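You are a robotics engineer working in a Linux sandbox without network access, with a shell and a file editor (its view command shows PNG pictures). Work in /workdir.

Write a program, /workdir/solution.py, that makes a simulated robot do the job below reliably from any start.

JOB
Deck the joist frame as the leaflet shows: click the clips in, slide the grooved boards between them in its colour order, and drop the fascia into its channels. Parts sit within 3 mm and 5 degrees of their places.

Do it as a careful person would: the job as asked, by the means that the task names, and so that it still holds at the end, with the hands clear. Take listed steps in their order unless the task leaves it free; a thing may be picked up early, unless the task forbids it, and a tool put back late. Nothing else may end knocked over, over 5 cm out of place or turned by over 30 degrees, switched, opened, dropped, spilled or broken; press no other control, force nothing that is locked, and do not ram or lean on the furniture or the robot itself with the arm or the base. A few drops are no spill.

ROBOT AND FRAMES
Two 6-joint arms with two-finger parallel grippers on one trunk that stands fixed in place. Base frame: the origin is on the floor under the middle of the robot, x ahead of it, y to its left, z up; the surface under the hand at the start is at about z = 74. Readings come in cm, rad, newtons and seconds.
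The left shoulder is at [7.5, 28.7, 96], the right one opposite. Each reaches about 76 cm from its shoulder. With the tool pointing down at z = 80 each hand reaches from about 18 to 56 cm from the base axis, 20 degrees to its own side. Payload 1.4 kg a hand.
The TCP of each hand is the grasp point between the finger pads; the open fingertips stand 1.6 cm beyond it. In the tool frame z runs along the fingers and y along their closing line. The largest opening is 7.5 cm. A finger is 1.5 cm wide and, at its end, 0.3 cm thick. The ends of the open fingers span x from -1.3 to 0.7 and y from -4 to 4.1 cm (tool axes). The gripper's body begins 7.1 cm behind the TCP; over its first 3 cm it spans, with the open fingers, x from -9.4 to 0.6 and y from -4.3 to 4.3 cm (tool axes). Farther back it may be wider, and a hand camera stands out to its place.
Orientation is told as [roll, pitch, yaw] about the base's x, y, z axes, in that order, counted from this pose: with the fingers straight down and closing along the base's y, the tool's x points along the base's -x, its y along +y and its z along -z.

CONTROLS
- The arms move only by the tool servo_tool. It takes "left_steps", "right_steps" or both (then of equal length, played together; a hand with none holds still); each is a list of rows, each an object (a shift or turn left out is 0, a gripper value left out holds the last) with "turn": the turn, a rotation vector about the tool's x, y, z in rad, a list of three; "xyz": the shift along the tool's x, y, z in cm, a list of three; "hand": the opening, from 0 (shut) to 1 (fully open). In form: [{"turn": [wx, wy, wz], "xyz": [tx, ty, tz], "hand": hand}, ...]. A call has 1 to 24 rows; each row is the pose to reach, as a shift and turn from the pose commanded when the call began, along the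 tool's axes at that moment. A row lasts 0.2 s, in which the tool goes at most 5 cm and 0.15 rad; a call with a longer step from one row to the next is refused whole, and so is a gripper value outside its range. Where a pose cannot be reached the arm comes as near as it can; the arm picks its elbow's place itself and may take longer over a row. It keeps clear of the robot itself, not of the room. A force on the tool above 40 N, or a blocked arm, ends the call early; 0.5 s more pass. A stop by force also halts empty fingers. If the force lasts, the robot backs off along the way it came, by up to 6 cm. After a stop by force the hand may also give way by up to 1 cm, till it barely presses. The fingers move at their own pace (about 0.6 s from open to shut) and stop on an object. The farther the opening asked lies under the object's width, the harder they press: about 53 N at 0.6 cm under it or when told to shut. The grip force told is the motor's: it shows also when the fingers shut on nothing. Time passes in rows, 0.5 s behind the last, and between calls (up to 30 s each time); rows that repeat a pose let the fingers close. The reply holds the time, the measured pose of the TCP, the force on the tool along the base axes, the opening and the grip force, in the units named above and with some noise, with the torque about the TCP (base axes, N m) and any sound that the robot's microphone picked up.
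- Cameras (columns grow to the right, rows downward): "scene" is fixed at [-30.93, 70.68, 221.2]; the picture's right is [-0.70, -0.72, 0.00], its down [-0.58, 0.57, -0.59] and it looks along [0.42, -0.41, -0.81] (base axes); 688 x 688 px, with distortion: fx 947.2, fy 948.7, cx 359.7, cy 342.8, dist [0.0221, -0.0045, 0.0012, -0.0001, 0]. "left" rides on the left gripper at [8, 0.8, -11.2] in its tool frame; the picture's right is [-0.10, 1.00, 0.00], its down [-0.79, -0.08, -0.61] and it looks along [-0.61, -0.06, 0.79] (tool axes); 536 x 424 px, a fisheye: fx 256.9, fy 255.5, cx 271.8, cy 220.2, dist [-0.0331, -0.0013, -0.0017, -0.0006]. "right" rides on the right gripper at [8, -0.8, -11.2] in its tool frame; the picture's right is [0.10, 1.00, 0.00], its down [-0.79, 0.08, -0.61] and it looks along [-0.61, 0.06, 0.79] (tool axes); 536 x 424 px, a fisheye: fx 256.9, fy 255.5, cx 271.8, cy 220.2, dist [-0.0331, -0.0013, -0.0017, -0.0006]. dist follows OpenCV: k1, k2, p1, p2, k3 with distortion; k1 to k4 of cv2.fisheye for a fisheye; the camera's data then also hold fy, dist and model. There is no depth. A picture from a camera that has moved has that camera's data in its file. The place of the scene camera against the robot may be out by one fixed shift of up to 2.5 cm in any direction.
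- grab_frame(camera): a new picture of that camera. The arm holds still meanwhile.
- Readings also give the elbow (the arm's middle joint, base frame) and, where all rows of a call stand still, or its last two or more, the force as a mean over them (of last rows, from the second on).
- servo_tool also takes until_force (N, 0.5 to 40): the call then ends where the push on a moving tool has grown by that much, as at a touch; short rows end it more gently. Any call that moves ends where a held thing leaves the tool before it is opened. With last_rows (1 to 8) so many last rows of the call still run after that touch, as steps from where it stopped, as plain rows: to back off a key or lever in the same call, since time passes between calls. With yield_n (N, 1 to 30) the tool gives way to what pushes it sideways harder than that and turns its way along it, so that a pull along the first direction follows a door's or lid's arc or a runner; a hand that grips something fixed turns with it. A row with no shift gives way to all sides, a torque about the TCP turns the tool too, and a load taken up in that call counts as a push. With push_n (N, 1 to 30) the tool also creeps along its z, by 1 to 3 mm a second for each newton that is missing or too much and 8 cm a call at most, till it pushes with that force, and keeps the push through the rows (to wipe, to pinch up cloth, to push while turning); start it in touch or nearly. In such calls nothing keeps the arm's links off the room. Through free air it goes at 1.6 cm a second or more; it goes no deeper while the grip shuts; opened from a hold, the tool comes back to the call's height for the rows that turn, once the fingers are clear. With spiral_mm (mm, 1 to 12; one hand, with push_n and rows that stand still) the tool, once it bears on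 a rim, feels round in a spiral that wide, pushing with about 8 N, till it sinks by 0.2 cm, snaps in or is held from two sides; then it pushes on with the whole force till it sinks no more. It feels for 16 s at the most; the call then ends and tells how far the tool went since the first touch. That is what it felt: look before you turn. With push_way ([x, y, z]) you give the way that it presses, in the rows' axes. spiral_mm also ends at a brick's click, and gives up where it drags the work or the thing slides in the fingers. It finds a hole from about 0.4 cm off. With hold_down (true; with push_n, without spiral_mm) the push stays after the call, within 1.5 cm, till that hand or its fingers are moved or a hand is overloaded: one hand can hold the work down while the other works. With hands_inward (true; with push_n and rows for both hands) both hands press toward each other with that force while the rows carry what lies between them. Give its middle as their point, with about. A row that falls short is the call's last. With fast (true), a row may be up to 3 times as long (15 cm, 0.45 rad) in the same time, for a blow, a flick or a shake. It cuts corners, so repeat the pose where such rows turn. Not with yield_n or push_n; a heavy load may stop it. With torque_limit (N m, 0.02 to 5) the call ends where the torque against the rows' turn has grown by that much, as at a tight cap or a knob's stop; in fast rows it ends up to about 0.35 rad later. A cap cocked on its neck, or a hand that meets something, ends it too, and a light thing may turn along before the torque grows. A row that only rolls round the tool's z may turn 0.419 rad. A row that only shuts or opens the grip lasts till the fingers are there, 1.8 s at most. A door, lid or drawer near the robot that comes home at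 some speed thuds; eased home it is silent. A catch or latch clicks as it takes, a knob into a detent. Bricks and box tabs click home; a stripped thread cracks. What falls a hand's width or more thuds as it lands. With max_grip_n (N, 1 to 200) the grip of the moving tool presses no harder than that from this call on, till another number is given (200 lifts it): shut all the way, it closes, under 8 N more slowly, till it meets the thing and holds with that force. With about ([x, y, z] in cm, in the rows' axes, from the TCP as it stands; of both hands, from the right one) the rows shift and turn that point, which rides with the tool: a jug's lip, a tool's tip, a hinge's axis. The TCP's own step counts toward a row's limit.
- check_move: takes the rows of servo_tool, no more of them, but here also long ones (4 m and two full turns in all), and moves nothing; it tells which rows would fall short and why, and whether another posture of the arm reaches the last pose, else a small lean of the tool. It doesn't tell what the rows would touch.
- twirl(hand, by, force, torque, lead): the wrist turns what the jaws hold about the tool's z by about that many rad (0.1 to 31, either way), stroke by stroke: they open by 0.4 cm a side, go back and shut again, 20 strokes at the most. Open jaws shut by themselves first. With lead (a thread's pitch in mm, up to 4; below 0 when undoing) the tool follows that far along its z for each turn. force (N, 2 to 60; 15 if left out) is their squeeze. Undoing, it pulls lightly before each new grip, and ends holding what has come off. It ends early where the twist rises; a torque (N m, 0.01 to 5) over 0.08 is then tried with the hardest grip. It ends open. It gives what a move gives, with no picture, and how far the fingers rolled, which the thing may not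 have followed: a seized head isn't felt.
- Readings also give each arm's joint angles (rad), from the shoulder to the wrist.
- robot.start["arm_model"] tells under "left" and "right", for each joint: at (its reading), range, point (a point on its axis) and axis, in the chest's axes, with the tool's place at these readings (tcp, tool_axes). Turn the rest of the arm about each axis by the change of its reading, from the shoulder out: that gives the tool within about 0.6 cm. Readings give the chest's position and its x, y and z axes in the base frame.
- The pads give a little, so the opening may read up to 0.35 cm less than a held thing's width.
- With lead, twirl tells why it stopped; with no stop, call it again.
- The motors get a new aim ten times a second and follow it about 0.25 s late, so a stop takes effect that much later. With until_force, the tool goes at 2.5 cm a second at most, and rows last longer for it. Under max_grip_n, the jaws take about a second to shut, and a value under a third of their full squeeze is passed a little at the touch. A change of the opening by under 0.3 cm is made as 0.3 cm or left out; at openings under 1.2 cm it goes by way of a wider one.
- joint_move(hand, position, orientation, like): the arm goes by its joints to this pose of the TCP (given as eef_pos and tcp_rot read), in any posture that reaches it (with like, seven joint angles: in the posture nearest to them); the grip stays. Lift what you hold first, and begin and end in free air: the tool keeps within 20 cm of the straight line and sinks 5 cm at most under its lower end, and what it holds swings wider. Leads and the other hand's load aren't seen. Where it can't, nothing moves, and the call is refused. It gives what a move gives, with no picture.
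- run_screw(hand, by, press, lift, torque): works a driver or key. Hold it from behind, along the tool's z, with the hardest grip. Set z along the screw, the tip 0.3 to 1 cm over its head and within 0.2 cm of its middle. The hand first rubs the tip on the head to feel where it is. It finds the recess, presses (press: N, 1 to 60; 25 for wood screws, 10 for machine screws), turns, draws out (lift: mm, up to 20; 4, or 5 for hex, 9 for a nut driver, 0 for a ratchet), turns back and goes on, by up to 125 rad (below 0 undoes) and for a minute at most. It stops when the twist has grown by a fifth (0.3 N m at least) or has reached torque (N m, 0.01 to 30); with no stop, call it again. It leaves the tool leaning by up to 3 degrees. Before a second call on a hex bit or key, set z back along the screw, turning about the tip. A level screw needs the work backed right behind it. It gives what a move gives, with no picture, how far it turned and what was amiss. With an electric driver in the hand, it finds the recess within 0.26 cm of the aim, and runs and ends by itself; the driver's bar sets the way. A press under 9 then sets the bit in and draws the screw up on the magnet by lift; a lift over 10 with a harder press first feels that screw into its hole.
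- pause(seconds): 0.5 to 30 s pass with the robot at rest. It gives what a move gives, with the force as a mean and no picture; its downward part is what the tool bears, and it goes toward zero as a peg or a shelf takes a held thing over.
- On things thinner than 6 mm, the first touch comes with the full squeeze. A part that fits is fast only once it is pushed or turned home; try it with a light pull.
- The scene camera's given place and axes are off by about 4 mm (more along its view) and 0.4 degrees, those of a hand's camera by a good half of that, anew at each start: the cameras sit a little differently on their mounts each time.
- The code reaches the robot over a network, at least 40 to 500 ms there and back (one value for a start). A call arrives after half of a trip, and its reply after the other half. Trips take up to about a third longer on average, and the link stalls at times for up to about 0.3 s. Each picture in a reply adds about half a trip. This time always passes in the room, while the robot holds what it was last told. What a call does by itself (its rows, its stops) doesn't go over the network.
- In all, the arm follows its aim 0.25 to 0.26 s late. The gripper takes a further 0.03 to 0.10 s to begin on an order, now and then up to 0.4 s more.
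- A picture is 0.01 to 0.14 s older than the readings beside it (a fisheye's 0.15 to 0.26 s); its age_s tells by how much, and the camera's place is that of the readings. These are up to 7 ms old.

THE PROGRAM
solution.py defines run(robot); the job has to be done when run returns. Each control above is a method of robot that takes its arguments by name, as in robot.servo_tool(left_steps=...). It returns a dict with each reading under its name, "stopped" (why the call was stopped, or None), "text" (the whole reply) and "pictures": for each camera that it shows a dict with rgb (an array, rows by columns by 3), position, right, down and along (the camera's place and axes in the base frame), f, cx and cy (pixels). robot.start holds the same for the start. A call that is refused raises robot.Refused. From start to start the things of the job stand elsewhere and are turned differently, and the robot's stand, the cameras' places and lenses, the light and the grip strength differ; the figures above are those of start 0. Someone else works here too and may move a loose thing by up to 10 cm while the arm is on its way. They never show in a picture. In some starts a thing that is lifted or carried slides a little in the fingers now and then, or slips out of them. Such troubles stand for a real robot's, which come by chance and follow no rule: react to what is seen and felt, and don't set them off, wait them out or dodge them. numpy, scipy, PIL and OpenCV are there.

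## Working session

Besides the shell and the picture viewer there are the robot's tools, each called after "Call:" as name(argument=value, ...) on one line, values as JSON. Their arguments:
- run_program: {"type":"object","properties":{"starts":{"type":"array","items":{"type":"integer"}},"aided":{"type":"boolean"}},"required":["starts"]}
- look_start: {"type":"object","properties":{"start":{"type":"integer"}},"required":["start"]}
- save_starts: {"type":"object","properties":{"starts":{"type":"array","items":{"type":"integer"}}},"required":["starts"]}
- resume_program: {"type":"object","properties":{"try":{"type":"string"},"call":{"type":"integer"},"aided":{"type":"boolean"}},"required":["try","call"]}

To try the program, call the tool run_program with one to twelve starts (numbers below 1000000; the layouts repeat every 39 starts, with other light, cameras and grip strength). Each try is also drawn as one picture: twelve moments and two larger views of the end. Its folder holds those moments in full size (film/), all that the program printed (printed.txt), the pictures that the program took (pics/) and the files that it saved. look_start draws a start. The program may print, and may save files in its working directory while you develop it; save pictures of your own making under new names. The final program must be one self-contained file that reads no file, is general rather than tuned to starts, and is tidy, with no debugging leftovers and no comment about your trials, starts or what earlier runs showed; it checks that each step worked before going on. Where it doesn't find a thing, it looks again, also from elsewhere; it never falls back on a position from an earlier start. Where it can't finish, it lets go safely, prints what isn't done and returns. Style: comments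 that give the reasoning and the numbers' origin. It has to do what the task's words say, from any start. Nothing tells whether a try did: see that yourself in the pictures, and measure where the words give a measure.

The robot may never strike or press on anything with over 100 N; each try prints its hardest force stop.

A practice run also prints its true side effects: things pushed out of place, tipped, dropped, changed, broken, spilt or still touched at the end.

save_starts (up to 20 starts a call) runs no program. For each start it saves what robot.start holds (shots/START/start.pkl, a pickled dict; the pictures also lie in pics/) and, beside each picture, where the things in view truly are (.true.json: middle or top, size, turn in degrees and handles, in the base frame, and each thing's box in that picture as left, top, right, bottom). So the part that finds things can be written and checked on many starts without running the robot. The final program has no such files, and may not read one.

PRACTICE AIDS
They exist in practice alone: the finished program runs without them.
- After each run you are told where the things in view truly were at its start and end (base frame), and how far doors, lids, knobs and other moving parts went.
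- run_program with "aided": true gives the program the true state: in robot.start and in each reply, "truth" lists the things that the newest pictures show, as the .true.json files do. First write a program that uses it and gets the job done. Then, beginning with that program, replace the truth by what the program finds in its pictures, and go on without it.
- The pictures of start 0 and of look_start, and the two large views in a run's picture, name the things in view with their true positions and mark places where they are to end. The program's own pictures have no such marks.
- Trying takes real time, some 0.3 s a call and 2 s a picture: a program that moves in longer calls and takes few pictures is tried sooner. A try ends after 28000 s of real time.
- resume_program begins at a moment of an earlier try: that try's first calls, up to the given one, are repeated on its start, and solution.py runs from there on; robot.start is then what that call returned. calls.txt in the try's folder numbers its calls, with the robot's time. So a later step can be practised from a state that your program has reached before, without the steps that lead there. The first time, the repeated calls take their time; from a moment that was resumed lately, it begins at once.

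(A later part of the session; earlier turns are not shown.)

```bash
cd /workdir && cat src/00*.py src/10_geom.py src/20_vision.py
```

```text
import itertools

import cv2
import numpy as np
from scipy.spatial.transform import Rotation
import pickle  #DBG
np.set_printoptions(linewidth=200, suppress=True, precision=2)  #DBG
LOG = []  #DBG

# ---------------------------------------------------------------------------
# Poses: 4x4 matrices, lengths in cm, angles in degrees unless said otherwise
# ---------------------------------------------------------------------------

inv = np.linalg.inv
norm = np.linalg.norm
DOWN = np.diag([-1.0, 1.0, -1.0])  # tool axes at roll = pitch = yaw = 0


class Setback(Exception):
    """A step did not work; the text says what was seen."""


def pose(p=(0, 0, 0), R=None):
    T = np.eye(4)
    T[:3, 3] = p
    if R is not None:
        T[:3, :3] = R
    return T


def shift(x=0.0, y=0.0, z=0.0):
    return pose((x, y, z))


def spin(roll=0.0, pitch=0.0, yaw=0.0):
    return pose(R=Rotation.from_euler('xyz', [roll, pitch, yaw], degrees=True).as_matrix())


def tool_at(p, lean=0.0, yaw=0.0):
    """Tool pose with the fingers leaning forward from the vertical by `lean`."""
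    return pose(p) @ spin(0, -lean, yaw) @ pose(R=DOWN)


def turned(rotvec):
    return Rotation.from_rotvec(rotvec).as_matrix()


def rotvec(R):
    return Rotation.from_matrix(R[:3, :3]).as_rotvec()


def apply(T, points):
    return np.asarray(points, float) @ T[:3, :3].T + T[:3, 3]


def heading(T):
    return np.degrees(np.arctan2(T[1, 0], T[0, 0]))


def tilt(T):
    return np.degrees(np.arccos(np.clip(T[2, 2], -1, 1)))


def corners(box):
    return np.array([(x, y, z) for x in box[0] for y in box[1] for z in box[2]], float)


def grown(box, margin):
    return np.array(box, float) + (-margin, margin)


def levelled(camera, seen, height):
    """The camera's true pose, given a thing that it has `seen` and that lies level at this height."""
    up = camera[:3, :3] @ seen[:3, 2]
    axis = np.cross(up, (0, 0, 1))
    camera = pose(camera[:3, 3], turned(axis / (norm(axis) + 1e-12) * np.arccos(min(up[2], 1))) @ camera[:3, :3])
    return shift(z=height - (camera @ seen)[2, 3]) @ camera


def distance_to_box(points, T, box):
    local, (low, high) = apply(inv(T), points), np.array(box, float).T
    return norm(np.maximum(np.maximum(low - local, local - high), 0), axis=-1)


def show(T):  #DBG
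    return f"{T[:3, 3]} {Rotation.from_matrix(T[:3, :3]).as_euler('xyz', degrees=True)}"  #DBG


# ---------------------------------------------------------------------------
# Seeing: the edges of a known shape are fitted to a hand camera's picture
# ---------------------------------------------------------------------------

# Colour mixes in which a thing's top face stands out from its sides and the table.
WOOD = (1.0, 0.0, -0.45)
LIGHT = (0.5, 0.35, 0.15)
RED = (1.2, -1.0, -0.2)
WARM = (1.5, 0.0, -1.2)  # the grey board is as bright as the table, but a sixth richer in red against blue
HUE_WEIGHTS = np.float32([1, 2, 2])  # for the three parts of a shade
MID = 128.0              # pictures are scaled so that the table has this value in all three colours

# The table within the arms' reach, in cells as wide as two pixels are from a lookout.
CELL = 0.4
GRID = np.stack(np.meshgrid(np.arange(10, 85, CELL), np.arange(-58, 66, CELL), indexing='ij'), -1)


class View:
    """One fisheye picture, with a mask of the pixels that the hand does not cover."""

    def __init__(self, picture, table_colour):
        self.rgb = picture['rgb']
        self.colour = cv2.GaussianBlur(self.rgb * np.float32(MID / table_colour), (0, 0), 0.7)
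        self.focal = np.array([picture['f'], picture['fy']])
        self.centre = np.array([picture['cx'], picture['cy']])
        self.dist = np.array(picture['dist'], float)
        self.free = np.zeros(self.rgb.shape[:2], np.uint8)
        # The lens draws a disc of about one focal length in radius.
        cv2.circle(self.free, tuple(int(c) for c in self.centre), int(0.99 * picture['f']), 1, -1)
        self.free[:3] = self.free[-3:] = 0
        self.blocks = []  # (pose before the camera, boxes) of other things that may stand in the way

    def bend(self, angle):
        a2, k = angle * angle, self.dist
        return 1 + a2 * (k[0] + a2 * (k[1] + a2 * (k[2] + a2 * k[3])))

    def project(self, points):
        r = np.hypot(points[..., 0], points[..., 1]) + 1e-9
        angle = np.minimum(np.arctan2(r, points[..., 2]), 1.6)
        return points[..., :2] * (angle * self.bend(angle) / r)[..., None] * self.focal + self.centre

    def rays(self, pixels):
        xy = (np.asarray(pixels, float) - self.centre) / self.focal
        r = norm(xy, axis=-1, keepdims=True) + 1e-9
        angle = r
        for _ in range(6):
            angle = r / self.bend(angle)
        return np.concatenate([xy * np.sin(angle) / r, np.cos(angle)], axis=-1)

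    def cover(self, points, margin=4):
        """Mask the convex outline of these points (camera frame) and a margin in pixels."""
        pairs = (points[:, None] + points[None]).reshape(-1, 3) / 2  # straight edges bulge in a fisheye
        hull = cv2.convexHull(self.project(pairs).astype(np.int32))
        cv2.fillConvexPoly(self.free, hull, 0)
        cv2.polylines(self.free, [hull], True, 0, 2 * margin + 1)

    def sees(self, pixels):
        return sample(self.free, pixels, cv2.INTER_NEAREST) > 0

    def shows(self, points):
        """Which of these points (camera frame) are in sight."""
        seen = self.sees(self.project(points))
        for T, boxes in self.blocks:
            seen &= ~behind(apply(inv(T), points), inv(T)[:3, 3], boxes)
        return seen

    def mix(self, tint):
        return self.colour @ np.float32(tint)

    def from_above(self, image, camera, height):
        """The image laid onto GRID at this height, and which cells are in sight."""
        pixels = self.project(apply(inv(camera), np.dstack([GRID, np.full(GRID.shape[:2], height)])))
        return sample(image, pixels), self.sees(pixels)


def shade(colours):
    """Logs of green, red/green and green/blue, all 0 for the table."""
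    red, green, blue = np.moveaxis(np.log(np.maximum(colours, 2) / MID), -1, 0)
    return np.stack([green, red - green, green - blue], -1)


def sample(image, pixels, how=cv2.INTER_LINEAR):
    flat = np.asarray(pixels, np.float32).reshape(-1, 2)
    n = len(flat)
    grid = np.resize(flat, (n // 1000 + 1, 1000, 2))  # remap takes no side over 32767
    values = cv2.remap(image, grid, None, how).reshape((-1,) + image.shape[2:])[:n]
    return values.reshape(np.shape(pixels)[:-1] + image.shape[2:])


class Shape:
    """Sample points on a rigid thing's edges, and the boxes that can hide them.

    An edge is (start, end, bright, count); `bright` points from the edge into
    the side that looks brighter in `tint`.
    """

    def __init__(self, edges, tint, solids=()):
        points, along, bright = [], [], []
        for a, b, side, count in edges:
            a, b = np.array(a, float), np.array(b, float)
            for t in (np.arange(count) + 0.5) / count:
                points.append(a + t * (b - a))
                along.append((b - a) / norm(b - a))
                bright.append(side)
        self.points, self.along, self.bright = np.array(points), np.array(along), np.array(bright, float)
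        self.tint, self.solids = tint, list(solids)
        self.tints = np.tile(tint, (len(points), 1))  # per sample, for edges that show in another mix

    def only(self, keep):
        self.points, self.along, self.bright, self.tints = (a[keep] for a in (self.points, self.along, self.bright, self.tints))
        return self

    def outline(self, view, T):
        """Pixels of the samples, their normals towards the bright side, and which are in sight."""
        pixels = view.project(apply(T, self.points))
        along = view.project(apply(T, self.points + 0.02 * self.along)) - pixels
        normals = along[:, ::-1] * [-1, 1] / (norm(along, axis=1, keepdims=True) + 1e-9)
        side = view.project(apply(T, self.points + 0.02 * self.bright)) - pixels
        normals *= np.sign((normals * side).sum(1, keepdims=True) + 1e-12)
        return pixels, normals, view.shows(apply(T, self.points)) & ~behind(self.points, inv(T)[:3, 3], self.solids)


def silhouette(view, T, parts, spacing=0.12):
    """The outline of a dark thing made of convex parts, as it shows from about this pose."""
    flats = [view.project(apply(T, part)).astype(np.float32) for part in parts]
    hulls = [cv2.convexHull(flat, returnPoints=False).ravel() for flat in flats]
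    eye, edges = inv(T)[:3, 3], []
    for part, hull in zip(parts, hulls):
        for a, b in zip(part[hull], part[np.roll(hull, 1)]):
            out = np.cross(b - a, a - eye)
            out *= np.sign(out @ (a - part.mean(0))) / norm(out)
            # Blur rounds the corners, so the last millimetre at either end is left out.
            length = norm(np.cross(b - a, a - eye)) / norm(a - eye)
            if length > 0.25:
                trim = (b - a) * 0.08 / length
                edges.append((a + trim, b - trim, out, max(1, round((length - 0.16) / spacing))))
    shape = Shape(edges, LIGHT)
    outside = view.project(apply(T, shape.points + 0.08 * shape.bright))
    keep = [all(cv2.pointPolygonTest(flat[hull], tuple(pixel), False) < 0 for flat, hull in zip(flats, hulls))
            for pixel in outside]
    return shape.only(keep)


def behind(points, eye, boxes):
    """Which points are hidden from the eye by one of the boxes (shrunk so their own edges show)."""
    way = eye - points
    way[np.abs(way) < 1e-9] = 1e-9
    hidden = np.zeros(len(points), bool)
    for box in boxes:
        low, high = np.array(box, float).T
        a, b = (low + 0.03 - points) / way, (high - 0.03 - points) / way
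        enter, leave = np.minimum(a, b).max(1), np.maximum(a, b).min(1)
        hidden |= (leave > np.maximum(enter, 0)) & (enter < 1)
    return hidden


def edge_offsets(image, tints, pixels, normals, reach, weak=0.06):
    """Offset in pixels along each normal to the clearest dark-to-bright step, and whether there is one."""
    steps = np.arange(-reach - 1.5, reach + 1.51, 0.5)
    across = normals[:, ::-1] * [-1.2, 1.2]
    lines = pixels[:, None] + steps[None, :, None] * normals[:, None]
    colours = sum(sample(image, lines + k * across[:, None], cv2.INTER_CUBIC) for k in (-1, 0, 1)) / 3
    profile = (colours * tints[:, None]).sum(2)
    rise, steps = profile[:, 4:] - profile[:, :-4], steps[2:-2]
    mid = rise[:, 1:-1]
    peaks = (mid >= rise[:, :-2]) & (mid >= rise[:, 2:]) & (mid > weak * (np.abs(profile[:, 3:-3]) + 25))
    merit = np.where(peaks, np.sqrt(np.abs(mid)) * np.exp(-0.5 * (steps[1:-1] / reach) ** 2), 0)
    rows, k = np.arange(len(pixels)), merit.argmax(1) + 1
    a, b, c = rise[rows, k - 1], rise[rows, k], rise[rows, k + 1]
    return steps[k] + 0.25 * (a - c) / np.minimum(a - 2 * b + c, -1e-6), merit.max(1) > 0


def nudged(T, step):
    return T @ pose(step[:3], turned(step[3:]))


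class Fit:
    """A shape's pose in the camera frame; `share` of the `count` samples in sight lie on an edge."""

    def __init__(self, T, share, count):
        self.T, self.share, self.count = T, share, count

    def hits(self):
        return self.share * self.count


def refine(view, shape, guess, slack, reaches=(6, 4, 3, 2, 2), start=None):
    """Gauss-Newton fit of a pose to the picture's edges.

    `slack` holds the expected errors of the guess along (cm) and about
    (degrees) the shape's own axes; they settle what the edges leave open.
    """
    prior = 1 / np.r_[slack[:3], np.radians(slack[3:])] ** 2
    T = guess if start is None else start
    for reach in reaches:
        pixels, normals, seen = shape.outline(view, T)
        offsets, found = edge_offsets(view.colour, shape.tints, pixels, normals, reach)
        slope = np.stack([((view.project(apply(T, shape.points + 0.01 * axis)) - pixels) * normals).sum(1) / 0.01
                          for axis in np.eye(3)], 1)
        J = np.hstack([slope, np.cross(shape.points, slope)])
        drift = inv(guess) @ T
        drift = np.r_[drift[:3, 3], rotvec(drift)]
        step = np.zeros(6)
        for scale in (reach, reach / 2, reach / 4, reach / 4):
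            # Edges are good to about 0.5 px; far outliers count next to nothing.
            weight = (seen & found) / (1 + ((offsets - J @ step) / scale) ** 2) ** 2 / 0.5 ** 2
            step = np.linalg.solve(J.T @ (weight[:, None] * J) + np.diag(prior), J.T @ (weight * offsets) - prior * drift)
        T = nudged(T, step)
    hits = seen & found & (np.abs(offsets - J @ step) < 0.9)
    return Fit(T, hits.sum() / max(seen.sum(), 1), int(seen.sum()))


def search(view, shape, guess, slack, radius=24, starts=1):
    """Like refine, but first slides the outline over the picture by up to `radius` pixels.

    Further starts are drawn from the slack, for guesses that are off in scale or turn too.
    """
    tints, kinds = np.unique(shape.tints, axis=0, return_inverse=True)
    images = [cv2.GaussianBlur(view.mix(tint), (0, 0), 1.5) for tint in tints]
    slopes = [np.dstack(np.gradient(image)[::-1]) / (np.abs(image)[..., None] + 25) * view.free[..., None] for image in images]
    span = np.arange(-radius, radius + 1, 2.0)
    slides = np.stack(np.meshgrid(span, span), -1).reshape(-1, 2)
    draws = np.random.default_rng(0).normal(size=(starts, 6)) * np.r_[slack[:3], np.radians(slack[3:])]
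    draws[0] = 0
    fits = []
    for draw in draws:
        T = nudged(guess, draw)
        pixels, normals, seen = shape.outline(view, T)
        if seen.sum() < 8:
            continue
        merit = 0
        for kind, slope in enumerate(slopes):
            own = seen & (kinds.ravel() == kind)
            merit += np.tanh((sample(slope, pixels[own] + slides[:, None]) * normals[own]).sum(2) / 0.04).sum(1)
        pixels = pixels[seen]
        slide = slides[np.argmax(merit * (1 - 0.1 * (slides ** 2).sum(1) / radius ** 2))]
        before, after = view.rays(pixels.mean(0)), view.rays(pixels.mean(0) + slide)
        T = pose((after - before) * norm(apply(T, shape.points[seen].mean(0)))) @ T
        fits.append(refine(view, shape, guess, slack, (8, 6, 4, 3, 2, 2), T))
    return max(fits, key=Fit.hits, default=Fit(guess, 0.0, 0))


def box_outline(size, T):
    """The edges of a box (axes amid its top) that show when it stands like this before the camera."""
    half, axes, edges = np.array(size) / 2, np.eye(3), []
    middle = -half * axes[2]
    eye = inv(T)[:3, 3] - middle
    for a, b, c in ((0, 1, 2), (0, 2, 1), (1, 2, 0)):
        for sa, sb in ((1, 1), (1, -1), (-1, 1), (-1, -1)):
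            spot, run = sa * half[a] * axes[a] + sb * half[b] * axes[b], (half[c] - 0.15) * axes[c]
            way = eye - spot
            # How wide the two faces look (rad; below 0 when turned away). One of under 4 px blurs into its edge.
            widths = np.array([sa * way[a] * size[b], sb * way[b] * size[a]]) / (way @ way)
            if widths.max() > 0 and not 0 < widths.min() < 0.015:
                edges.append((middle + spot - run, middle + spot + run, np.cross(run, way) / norm(np.cross(run, way)),
                              int(np.clip(4 * size[c], 6, 45))))
    return Shape(edges, LIGHT)


def track(view, size, guess, slack):
    """Fit a box against any background: its edges are where the colour changes, whichever way.

    Poses are drawn from the slack, then ever closer round the best ones, and the last are refined.
    """
    spread, draw = np.r_[slack[:3], np.radians(slack[3:])], np.random.default_rng(0).normal
    shape, best = box_outline(size, guess), np.zeros((1, 6))
    _, normals, seen = shape.outline(view, guess)
    blocked = ~seen & view.sees(view.project(apply(guess, shape.points)))
    for scale, width, keep in ((1, 4, 40), (0.4, 3, 20), (0.2, 2.5, 10), (0.1, 2, 4)):
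        hues = cv2.GaussianBlur(shade(view.colour) * HUE_WEIGHTS, (0, 0), width / 3)
        tries = np.vstack([best, np.resize(best, (2000, 6)) + scale * draw(size=(2000, 6))])
        moves = tries * spread
        pixels = view.project(apply(guess, shape.points @ turned(moves[:, 3:]).transpose(0, 2, 1) + moves[:, None, :3]))
        steps = norm(sample(hues, pixels + width * normals) - sample(hues, pixels - width * normals), axis=-1)
        # A sample out of sight counts like a doubtful edge, and a far-fetched pose has to be clearly better.
        merit = np.where(view.sees(pixels) & ~blocked, np.tanh(steps / 0.2), 0.5).mean(1)
        best = tries[np.argsort(0.002 * (tries ** 2).sum(1) - merit)[:keep]]
    fits = []
    for move in best * spread:
        T = nudged(guess, move)
        for reaches in ((3, 2), (2, 2)):
            shape = box_outline(size, T)
            pixels, normals, _ = shape.outline(view, T)
            sides = [sample(view.colour, pixels + way * normals) for way in (2.5, -2.5)]
            change = sides[0] - sides[1]
            change = 3 * change - 2 * change.mean(1, keepdims=True)  # hue counts threefold: grain and shadows leave it alone
            distinct = norm((shade(sides[0]) - shade(sides[1])) * HUE_WEIGHTS, axis=1, keepdims=True) > 0.05
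            shape.tints = distinct * change / (norm(change, axis=1, keepdims=True) + 1e-9)
            fit = refine(view, shape, guess, slack, reaches, T)
            T = fit.T
        fits.append(fit)
    return max(fits, key=Fit.hits)


def sweep(view, camera, height, shape, yaws, likeness=None, keep=1):
    """Level poses anywhere on the table at which the shape's top edges show best, with their merits.

    `likeness` is an image of how well each pixel's colour suits the thing's top.
    """
    top, seen = view.from_above(view.mix(shape.tint), camera, height)
    top = cv2.GaussianBlur(top, (0, 0), 1.0)
    slope = np.dstack(np.gradient(top)) / (np.abs(top)[..., None] + 25)
    slope *= (cv2.erode(seen.astype(np.uint8), np.ones((3, 3))) / (norm(slope, axis=2) + 0.03))[..., None]
    on_top = np.abs(shape.points[:, 2]) < 0.01
    points, inward = shape.points[on_top], shape.bright[on_top]
    reach = int(norm(points, axis=1).max() / CELL) + 2

    def summed(image, spots, weights):
        kernel = np.zeros((2 * reach + 1, 2 * reach + 1), np.float32)
        np.add.at(kernel, tuple(np.round(spots[:, :2] / CELL).astype(int).T + reach), weights)
        return cv2.filter2D(image.astype(np.float32), -1, kernel, borderType=cv2.BORDER_CONSTANT) / len(spots)

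    if likeness is not None:
        likeness = view.from_above(likeness, camera, height)[0] * seen
    merits = []
    for yaw in yaws:
        T, merit = spin(yaw=yaw), 0
        for axis in (0, 1):
            merit += summed(slope @ T[:2, axis], apply(T, points), inward[:, axis])
        if likeness is not None:
            merit = np.maximum(merit, 0) * summed(likeness, apply(T, np.vstack([0.3 * points, 0.7 * points])), 1)
        merits.append(merit)
    best, which, found = np.max(merits, 0), np.argmax(merits, 0), []
    for _ in range(keep):
        cell = np.unravel_index(best.argmax(), best.shape)
        found.append((best[cell], shift(*GRID[cell], height) @ spin(yaw=yaws[which[cell]])))
        best[norm(GRID - GRID[cell], axis=2) < 2] = -1
    return found

cat: 'src/00*.py': No such file or directory
```

```bash
cd /workdir && cat src/30_parts.py src/40_hand.py
```

```text
# ---------------------------------------------------------------------------
# The kit's measures, taken from pictures of it from several sides
# ---------------------------------------------------------------------------

TABLE = 74.0
# Frame axes: origin on the joists' top amid the eight slots, x towards the back stop, y to the left.
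FRAME_HEIGHT = 5.0
JOIST_X, JOIST_HALF = 5.0, 1.91
SLOT_YS = (9.6, 3.2, -3.2, -9.6)
SLOT_HALF = (0.8, 0.3)
RAIL_IN, RAIL_OUT, RAIL_FRONT, RAIL_BACK = 11.52, 13.67, -8.55, 10.45
STOP_X, STOP_TOP = 8.55, 2.9
FRAME_BOXES = [((-10.65, RAIL_BACK), (-RAIL_OUT, RAIL_OUT), (-FRAME_HEIGHT, 0)),
               ((-8.5, RAIL_BACK), (-RAIL_IN, RAIL_IN), (0, STOP_TOP))]
FRAME_SOLIDS = [((x - JOIST_HALF, x + JOIST_HALF), (-RAIL_IN, RAIL_IN), (-FRAME_HEIGHT, 0)) for x in (-JOIST_X, JOIST_X)] + \
               [((RAIL_FRONT, RAIL_BACK), y, (-FRAME_HEIGHT, 0)) for y in ((-RAIL_OUT, -RAIL_IN), (RAIL_IN, RAIL_OUT))] + \
               [((STOP_X, RAIL_BACK), (-RAIL_IN, RAIL_IN), (-FRAME_HEIGHT, STOP_TOP))]
LEAFLET_BOX = ((17, 35), (-34, 16), (-FRAME_HEIGHT, 22))  # it stands behind the frame and leans away
PLATFORM_BOX = ((-15, 15.3), (-45.5, 45.5), (85, 90))     # the robot's own, in base axes
BOARD = (17.0, 5.6, 2.5)
# Holder axes: origin amid its top, x along the clips' fins.
HOLDER_SEATS = [(x, y) for x in (-2.5, 2.5) for y in (5.7, 1.9, -1.9, -5.7)]
# Clip axes: origin where the fin stands on the wood, x along the fin.
CLIP_TOP, CLIP_TENON = 2.45, 1.2
CLIP_BOX = ((-1.3, 1.3), (-0.95, 0.95), (-CLIP_TENON, CLIP_TOP))


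def prism(plan, heights):
    """Corners of an upright prism whose plan is mirrored about x and y."""
    return np.array([(a * x, b * y, z) for x, y in plan for a in (1, -1) for b in (1, -1) for z in heights])


CLIP_PARTS = [prism([(0.77, 0.29)], (-CLIP_TENON, 0)),          # tenon
              prism([(0.81, 0.34), (1.3, 0.1)], (0, CLIP_TOP)),  # fin
              prism([(0.55, 0.94), (1.3, 0.6)], (1.14, 1.34))]   # wings


def clip_solids(x, y, z=0.0):
    """Boxes round a standing clip's fin and wings, with 1.5 mm to spare."""
    return [((x - 1.45, x + 1.45), (y - 0.45, y + 0.45), (z - 0.2, z + CLIP_TOP + 0.15)),
            ((x - 1.45, x + 1.45), (y - 1.1, y + 1.1), (z + 0.95, z + 1.55))]


def frame_shape(extra_solids=()):
    edges = []
    for x in (-JOIST_X, JOIST_X):
        for s in (-1, 1):
            edges.append(((x + s * JOIST_HALF, -RAIL_IN, 0), (x + s * JOIST_HALF, RAIL_IN, 0), (-s, 0, 0), 30))
            for y in SLOT_YS:
                dx, dy = s * SLOT_HALF[0], s * SLOT_HALF[1]
                edges.append(((x - 0.6, y + dy, 0), (x + 0.6, y + dy, 0), (0, s, 0), 4))
                edges.append(((x + dx, y - 0.1, 0), (x + dx, y + 0.1, 0), (s, 0, 0), 1))
    for s in (-1, 1):
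        inner, outer = s * RAIL_IN, s * RAIL_OUT
        edges += [((RAIL_FRONT, outer, 0), (RAIL_BACK, outer, 0), (0, -s, 0), 30),
                  ((-3, inner, 0), (3, inner, 0), (0, s, 0), 10),
                  ((RAIL_FRONT, inner, 0), (-7, inner, 0), (0, s, 0), 3),
                  ((RAIL_FRONT, inner, 0), (RAIL_FRONT, outer, 0), (1, 0, 0), 5),
                  ((STOP_X, inner, STOP_TOP), (RAIL_BACK, inner, STOP_TOP), (0, -s, 0), 3)]
    edges.append(((STOP_X, -RAIL_IN, STOP_TOP), (STOP_X, RAIL_IN, STOP_TOP), (1, 0, 0), 24))
    return Shape(edges, WOOD, FRAME_SOLIDS + list(extra_solids))


class Thing:
    """A loose box on the table. Its axes start amid its top; `T` is where it was last seen.

    `colour` is the shade of its top, and `spread` how far its hue may stray from that.
    """

    def __init__(self, name, size, tint, colour, spread=0.12):
        self.name, self.size, self.tint, self.colour, self.spread = name, size, tint, np.array(colour), spread
        self.box = ((-size[0] / 2, size[0] / 2), (-size[1] / 2, size[1] / 2), (-size[2], 0))
        self.height = TABLE + size[2]
        self.solids = []
        self.T = None

    def rest_at(self, T):
        self.T = shift(*T[:2, 3], self.height) @ spin(yaw=heading(T))

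    def shape(self, seen=None):
        """The top's edges. Given its pose before the camera, those over a side in sight go by brightness."""
        edges, half = [], np.array([self.size[0] / 2, self.size[1] / 2, 0])
        for axis in (0, 1):
            run = half * np.eye(3)[1 - axis]
            for out in (np.eye(3)[axis], -np.eye(3)[axis]):
                edges.append((half * out - run, half * out + run, -out, max(6, int(3 * self.size[1 - axis]))))
        shape = Shape(edges, self.tint, self.solids)
        if seen is not None:
            ways = inv(seen)[:3, 3] - shape.points
            # The side's height as an angle; 0.008 rad are two pixels.
            shape.tints[self.size[2] * (ways * -shape.bright).sum(1) / (ways ** 2).sum(1) > 0.008] = LIGHT
        return shape

    def likeness(self, colours):
        # The arms' shadows can halve the brightness, but leave the hue alone.
        return np.exp(-0.5 * norm((shade(colours) - self.colour) / (0.6, self.spread, self.spread), axis=-1) ** 2)

    def shows(self, view, fit, least, share=0.75):
        """Whether a fit has at least this part of the outline in sight, on edges and round the right colour."""
        points = self.shape().points
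        pixels = view.project(apply(fit.T, np.vstack([0.4 * points, 0.85 * points])))
        pixels = pixels[view.sees(pixels)]
        likeness = np.quantile(self.likeness(sample(view.colour, pixels)), 0.7) if len(pixels) else 0
        print(f'   {self.name} {fit.share:.2f}/{fit.count} like {likeness:.2f}')  #DBG
        return fit.count > least * len(points) and fit.share > share and likeness > 0.3


# Outline of the open right gripper as its camera sees it (tool axes; the left one is its mirror
# image): per finger the pad's far edge and the outer edge, each from the tip back.
FINGER_OUTLINES = {
    -1: ([(0.26, -3.78, 1.79), (-1.15, -3.75, 1.04), (-4.47, -3.92, -2.98)],
         [(0.58, -4.02, 1.59), (0.60, -4.50, -1.19), (0.52, -6.12, -4.90), (0.35, -6.27, -6.10)]),
    1: ([(0.33, 3.82, 1.73), (-0.75, 3.74, 1.39), (-5.04, 3.97, -3.61)],
        [(0.64, 4.01, 1.44), (0.64, 4.48, -1.20), (0.65, 6.28, -5.55)])}
FULL_GAP = 7.5


def finger_lines(mirror, gap):
    """Per finger: its side (+-1 along the tool's y) and both outlines at this opening."""
    for side, lines in FINGER_OUTLINES.items():
        closing = (0, side * (gap - FULL_GAP) / 2, 0)
        yield side * mirror, [(np.array(line) + closing) * (1, mirror, 1) for line in lines]


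def hand_hull(mirror, gap):
    """Balls (centre in tool axes, radius) round the camera, its bracket, the fingers and the body's corners."""
    balls = [(8.8, -0.7 * mirror, -12.3, 2.0), (4, 0, -13, 1.0)]
    for s in (-1, 1):
        balls += [(x, s * (gap / 2 + r), z, r) for x, z, r in ((0, 1.3, 0.15), (0.2, -1.2, 0.4), (-2.6, -1.2, 0.4),
                                                               (0, -3.5, 0.8), (-0.6, -5.5, 1.2), (-6, -5.5, 1.2))]
        balls.append((-8.4, s * 3.3, -8, 1.2))
    return np.array(balls)


def hand_boxes(gap):
    """Boxes (tool axes) round the fingers' ends, their roots, the body, the wrist and the camera."""
    tips, roots = gap / 2 + 0.9, gap / 2 + 2.6
    return [((-3.4, 0.9), (-tips, tips), (-1.3, 1.9)), ((-6.5, 0.9), (-roots, roots), (-7, -1.3)),
            ((-9.6, 2), (-5, 5), (-10.5, -6.5)), ((-6, 6), (-6, 6), (-28, -10.5)), ((0, 10.3), (-2.3, 2.3), (-14, -10.6))]


def finger_shape(mirror, gap):
    edges = []
    for side, lines in finger_lines(mirror, gap):
        for line, bright in zip(lines, (-side, side)):
            for a, b in zip(line, line[1:]):
                edges.append((a + 0.1 * (b - a), b - 0.1 * (b - a), (0, bright, 0), 8))
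    return Shape(edges, LIGHT)


# ---------------------------------------------------------------------------
# Arms and hands
# ---------------------------------------------------------------------------

JOINTS = [0, 1, 3, 4, 5, 6]  # the third of the seven readings is a dummy


def camera_pose(picture):
    axes = np.array([picture[name] for name in ('right', 'down', 'along')]).T
    return pose(picture['position'], turned(rotvec(axes)))


class Arm:
    """The arm's kinematics, from the model that the robot gives at the start."""

    def __init__(self, start, side):
        model = start['arm_model'][side]
        chest = pose(start['chest position'], np.array(start['chest axes']).T)
        self.home = np.array(model['at'])[JOINTS]
        self.axes = np.array(model['axis'])[JOINTS] @ chest[:3, :3].T
        self.axes /= norm(self.axes, axis=1, keepdims=True)
        self.pivots = apply(chest, np.array(model['point'])[JOINTS])
        self.limits = np.array(model['range'])[JOINTS].T
        self.tool = chest @ pose(model['tcp'], turned(rotvec(np.array(model['tool_axes']).T)))

    def forward(self, joints):
        """Tool pose and its Jacobian."""
        T, axes, pivots = np.eye(4), [], []
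        for axis, pivot, R in zip(self.axes, self.pivots, turned(self.axes * (joints - self.home)[:, None])):
            axes.append(T[:3, :3] @ axis)
            pivots.append(apply(T, pivot))
            T = T @ pose(pivot - R @ pivot, R)
        T = T @ self.tool
        return T, np.vstack([np.cross(axes, T[:3, 3] - pivots).T, np.transpose(axes)])

    def solve(self, target, joints=None):
        """Joint angles for a tool pose, or None if it is out of reach."""
        joints = self.home if joints is None else joints
        scale = np.array([1, 1, 1, 20, 20, 20.0])  # a radian counts like the hand's length
        for _ in range(40):
            T, J = self.forward(joints)
            miss = np.r_[target[:3, 3] - T[:3, 3], rotvec(target[:3, :3] @ T[:3, :3].T)] * scale
            if norm(miss) < 0.005:
                return joints
            J = J * scale[:, None]
            step = J.T @ np.linalg.solve(J @ J.T + 0.2 * np.eye(6), miss)
            joints = np.clip(joints + step * min(1, 0.4 / np.abs(step).max()), *self.limits)
        return None

    def allows(self, joints, elbow):
        """A solution with the elbow still bent by that much (rad) and no joint at its stop."""
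        return joints is not None and joints[2] > elbow and \
            np.all(joints > self.limits[0] + 0.06) and np.all(joints < self.limits[1] - 0.06)


class Hand:
    """One hand. Poses given to it are true ones: `offset` and `twist` turn readings into them."""

    def __init__(self, robot, side):
        self.robot, self.side = robot, side
        self.mirror = 1 if side == 'right' else -1
        self.arm = Arm(robot.start, side)
        self.offset, self.twist = np.zeros(3), np.eye(3)
        self.table_colour = np.array([140.0, 128.0, 110.0])  # a first guess: the room's light is warm
        self.note(robot.start)
        self.aim = self.reading
        self.first_picture = robot.start['pictures'][side]
        self.mount = self.given_mount = inv(self.reading) @ camera_pose(self.first_picture)

    def note(self, reply):
        R = Rotation.from_euler('xyz', reply[self.side + '_tcp_rot']).as_matrix() @ DOWN
        self.reading = pose(reply[self.side + '_eef_pos'], R)
        self.joints = np.array(reply[self.side + '_joint angles'])[JOINTS]
        self.force = np.array(reply[self.side + '_wrist_force'])
        self.gap = reply[self.side + '_finger_gap']
        self.reply = reply

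    @property
    def pose(self):
        return pose(self.reading[:3, 3] + self.offset, self.twist @ self.reading[:3, :3])

    @property
    def camera(self):
        return self.pose @ self.mount

    def as_read(self, T):
        return pose(T[:3, 3] - self.offset, self.twist.T @ T[:3, :3])

    def correct(self, true_camera, reading=None):
        """Take over where a picture showed the camera to be (at an earlier reading, if given)."""
        T, reading = true_camera @ inv(self.mount), self.reading if reading is None else reading
        self.offset = T[:3, 3] - reading[:3, 3]
        self.twist = turned(rotvec(T[:3, :3] @ reading[:3, :3].T))

    def reaches(self, T, elbow=0.45):
        return self.arm.allows(self.arm.solve(self.as_read(T)), elbow)

    def strain(self, T):
        """What a pose costs: infinite out of reach, and something where the arm is stretched or its wrist wound up."""
        joints = self.arm.solve(self.as_read(T))
        if not self.arm.allows(joints, 0.45):
            return np.inf
        spare = min((joints - self.arm.limits[0]).min(), (self.arm.limits[1] - joints).min())
        return 6 * max(0, 1.0 - joints[2]) + 10 * max(0, 0.25 - spare)

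    def drawn_in(self, T):
        """The pose, drawn towards the shoulder until the elbow is well bent."""
        inward = (self.arm.pivots[0] - T[:3, 3]) * (1, 1, 0)
        steps = (pose(inward / norm(inward) * step) @ T for step in range(8))
        return next((step for step in steps if self.reaches(step, 0.7)), T)

    def told(self, words):
        return words in self.reply['text']

    def send(self, aims, gap=None, **options):
        """One call through these commanded poses; tells whether it ran to its end."""
        rows = []
        for aim in aims:
            step = inv(self.aim) @ aim
            rows.append({'xyz': step[:3, 3].tolist(), 'turn': rotvec(step).tolist()})
            if gap is not None:
                rows[-1]['hand'] = gap / FULL_GAP
        self.note(self.robot.servo_tool(**{self.side + '_steps': rows}, **options))
        # A call that is cut short leaves the command where the tool stands; one that presses, somewhere near.
        whole = not self.reply['stopped'] and not self.told('out of reach') and not self.told('now the measured')
        self.aim = aims[-1] if whole and 'push_n' not in options else self.reading
        extra = [t for t in self.reply['text'].split('\n') if not t.startswith(('left_', 'right_', 'time_s', 'chest', 'left joints', 'right joints'))]  #DBG
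        print(f"   {self.side[0]} t={self.reply['time_s']} n={len(rows)} at {self.pose[:3, 3]} lag {self.reading[:3, 3] - aims[-1][:3, 3]} F {self.force} gap {self.gap} { {k: v for k, v in options.items() if k != 'push_way'} or ''} {extra or ''}")  #DBG
        return whole

    def follow(self, aims, gap=None, pace=4.5, rest=1, **options):
        """Go through commanded poses in straight lines at up to `pace` cm a row, then rest some rows.

        The arms are springy and would swing on after a sudden stop, so each leg is eased in and out.
        """
        rows, last = [], self.aim
        for aim in aims:
            way, turn = aim[:3, 3] - last[:3, 3], rotvec(aim[:3, :3] @ last[:3, :3].T)
            count = int(np.ceil(np.pi / 2 * max(norm(way) / pace, norm(turn) / 0.14, 1e-6)))
            rows += [pose(last[:3, 3] + way * part, turned(turn * part) @ last[:3, :3])
                     for part in (1 - np.cos(np.pi * np.arange(1, count + 1) / count)) / 2]
            last = aim
        rows += [last] * rest
        calls = np.array_split(np.arange(len(rows)), (len(rows) + 23) // 24)
        return all(self.send(rows[call[0]:call[-1] + 1], gap, **options) for call in calls)

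    def move(self, *targets, **options):
        return self.follow([self.as_read(T) for T in targets], **options)

    def settle(self, target, within=0.1, tries=3, above=0.15, askew=0.015):
        """Joint friction leaves the tool some millimetres off its command, so aim off by what is missing.

        It is content `within` this distance sideways, up to `above` too high or low, and `askew` (rad).
        """
        for attempt in range(tries + 1):
            way, turn = target[:3, 3] - self.pose[:3, 3], rotvec(target[:3, :3] @ self.pose[:3, :3].T)
            if norm(way[:2]) < within and abs(way[2]) < above and norm(turn) < askew:
                return True
            # Friction accounts for a centimetre; a tool that lags more is up against something.
            blocked = attempt and norm(self.aim[:3, 3] - self.reading[:3, 3]) > 1.8
            if attempt == tries or blocked or \
                    not self.follow([pose(self.aim[:3, 3] + way, turned(turn) @ self.aim[:3, :3])], pace=1.5):
                return False

    def slide(self, way, **options):
        """Shift the command by this much along the base's axes."""
        return self.follow([pose(way) @ self.aim], **options)

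    def press(self, way, force, rows=2, **options):
        """Creep along `way` (base axes) until the tool pushes with this force."""
        self.send([self.aim] * rows, push_n=force, push_way=(self.pose[:3, :3].T @ way).tolist(), **options)

    def grip(self, gap, **options):
        return self.send([self.aim] * 3, gap, **options)

    def view(self, picture, gap):
        """A picture of this hand's camera with the hand's own parts masked."""
        view, to_camera = View(picture, self.table_colour), inv(self.mount)
        for side, lines in finger_lines(self.mirror, gap):
            for part in (slice(0, 2), slice(1, None)):
                view.cover(apply(to_camera, np.vstack([line[part] for line in lines])))
            root = ((-5, 0.6), side * (gap / 2 + np.array([0.25, 2.4])), (-7.5, -5))
            view.cover(apply(to_camera, corners(root)))
        # The rack and the body behind it, in slices, since the fisheye bends their edge.
        for y in np.arange(-4.8, 4, 1.6):
            view.cover(apply(to_camera, corners(((0, 0.7), (y, y + 1.6), (-14, -6.5)))))
        return view

    def look(self, masked=True):
        """A picture taken at rest: it is a quarter of a second old, so a swinging hand would be misplaced."""
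        for _ in range(3):
            picture = self.robot.grab_frame(camera=self.side)['pictures'][self.side]
            moved = norm((self.reading @ self.given_mount)[:3, 3] - picture['position'])
            if moved < 0.13:
                break
            print('   swinging', moved)  #DBG
            self.note(self.robot.pause(seconds=0.5))
        view = self.view(picture, self.gap) if masked else View(picture, self.table_colour)
        LOG.append(dict(side=self.side, picture=picture, reading=self.reading, pose=self.pose, mount=self.mount, white=self.table_colour, gap=self.gap, t=self.reply['time_s']))  #DBG
        print(f'   pic {len(LOG) - 1} {self.side}')  #DBG
        return view

    def calibrate(self):
        """The camera sits some 2 mm off its given place; its view of the open fingers tells how."""
        view = self.look(masked=False)
        # Turned about the camera, so that the slack stays a shift of 2 mm and a turn of 0.2 degrees.
        shape = finger_shape(self.mirror, self.gap)
        shape.points = shape.points - self.mount[:3, 3]
        to_eye = pose(self.mount[:3, 3])
        fit = search(view, shape, inv(self.mount) @ to_eye, (0.2, 0.2, 0.2, 0.2, 0.2, 0.2), radius=10)
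        print('calib', self.side, fit.share, fit.count, show(to_eye @ inv(fit.T)))  #DBG
        if fit.share > 0.6:
            self.mount = to_eye @ inv(fit.T)
        return fit.share > 0.6
```

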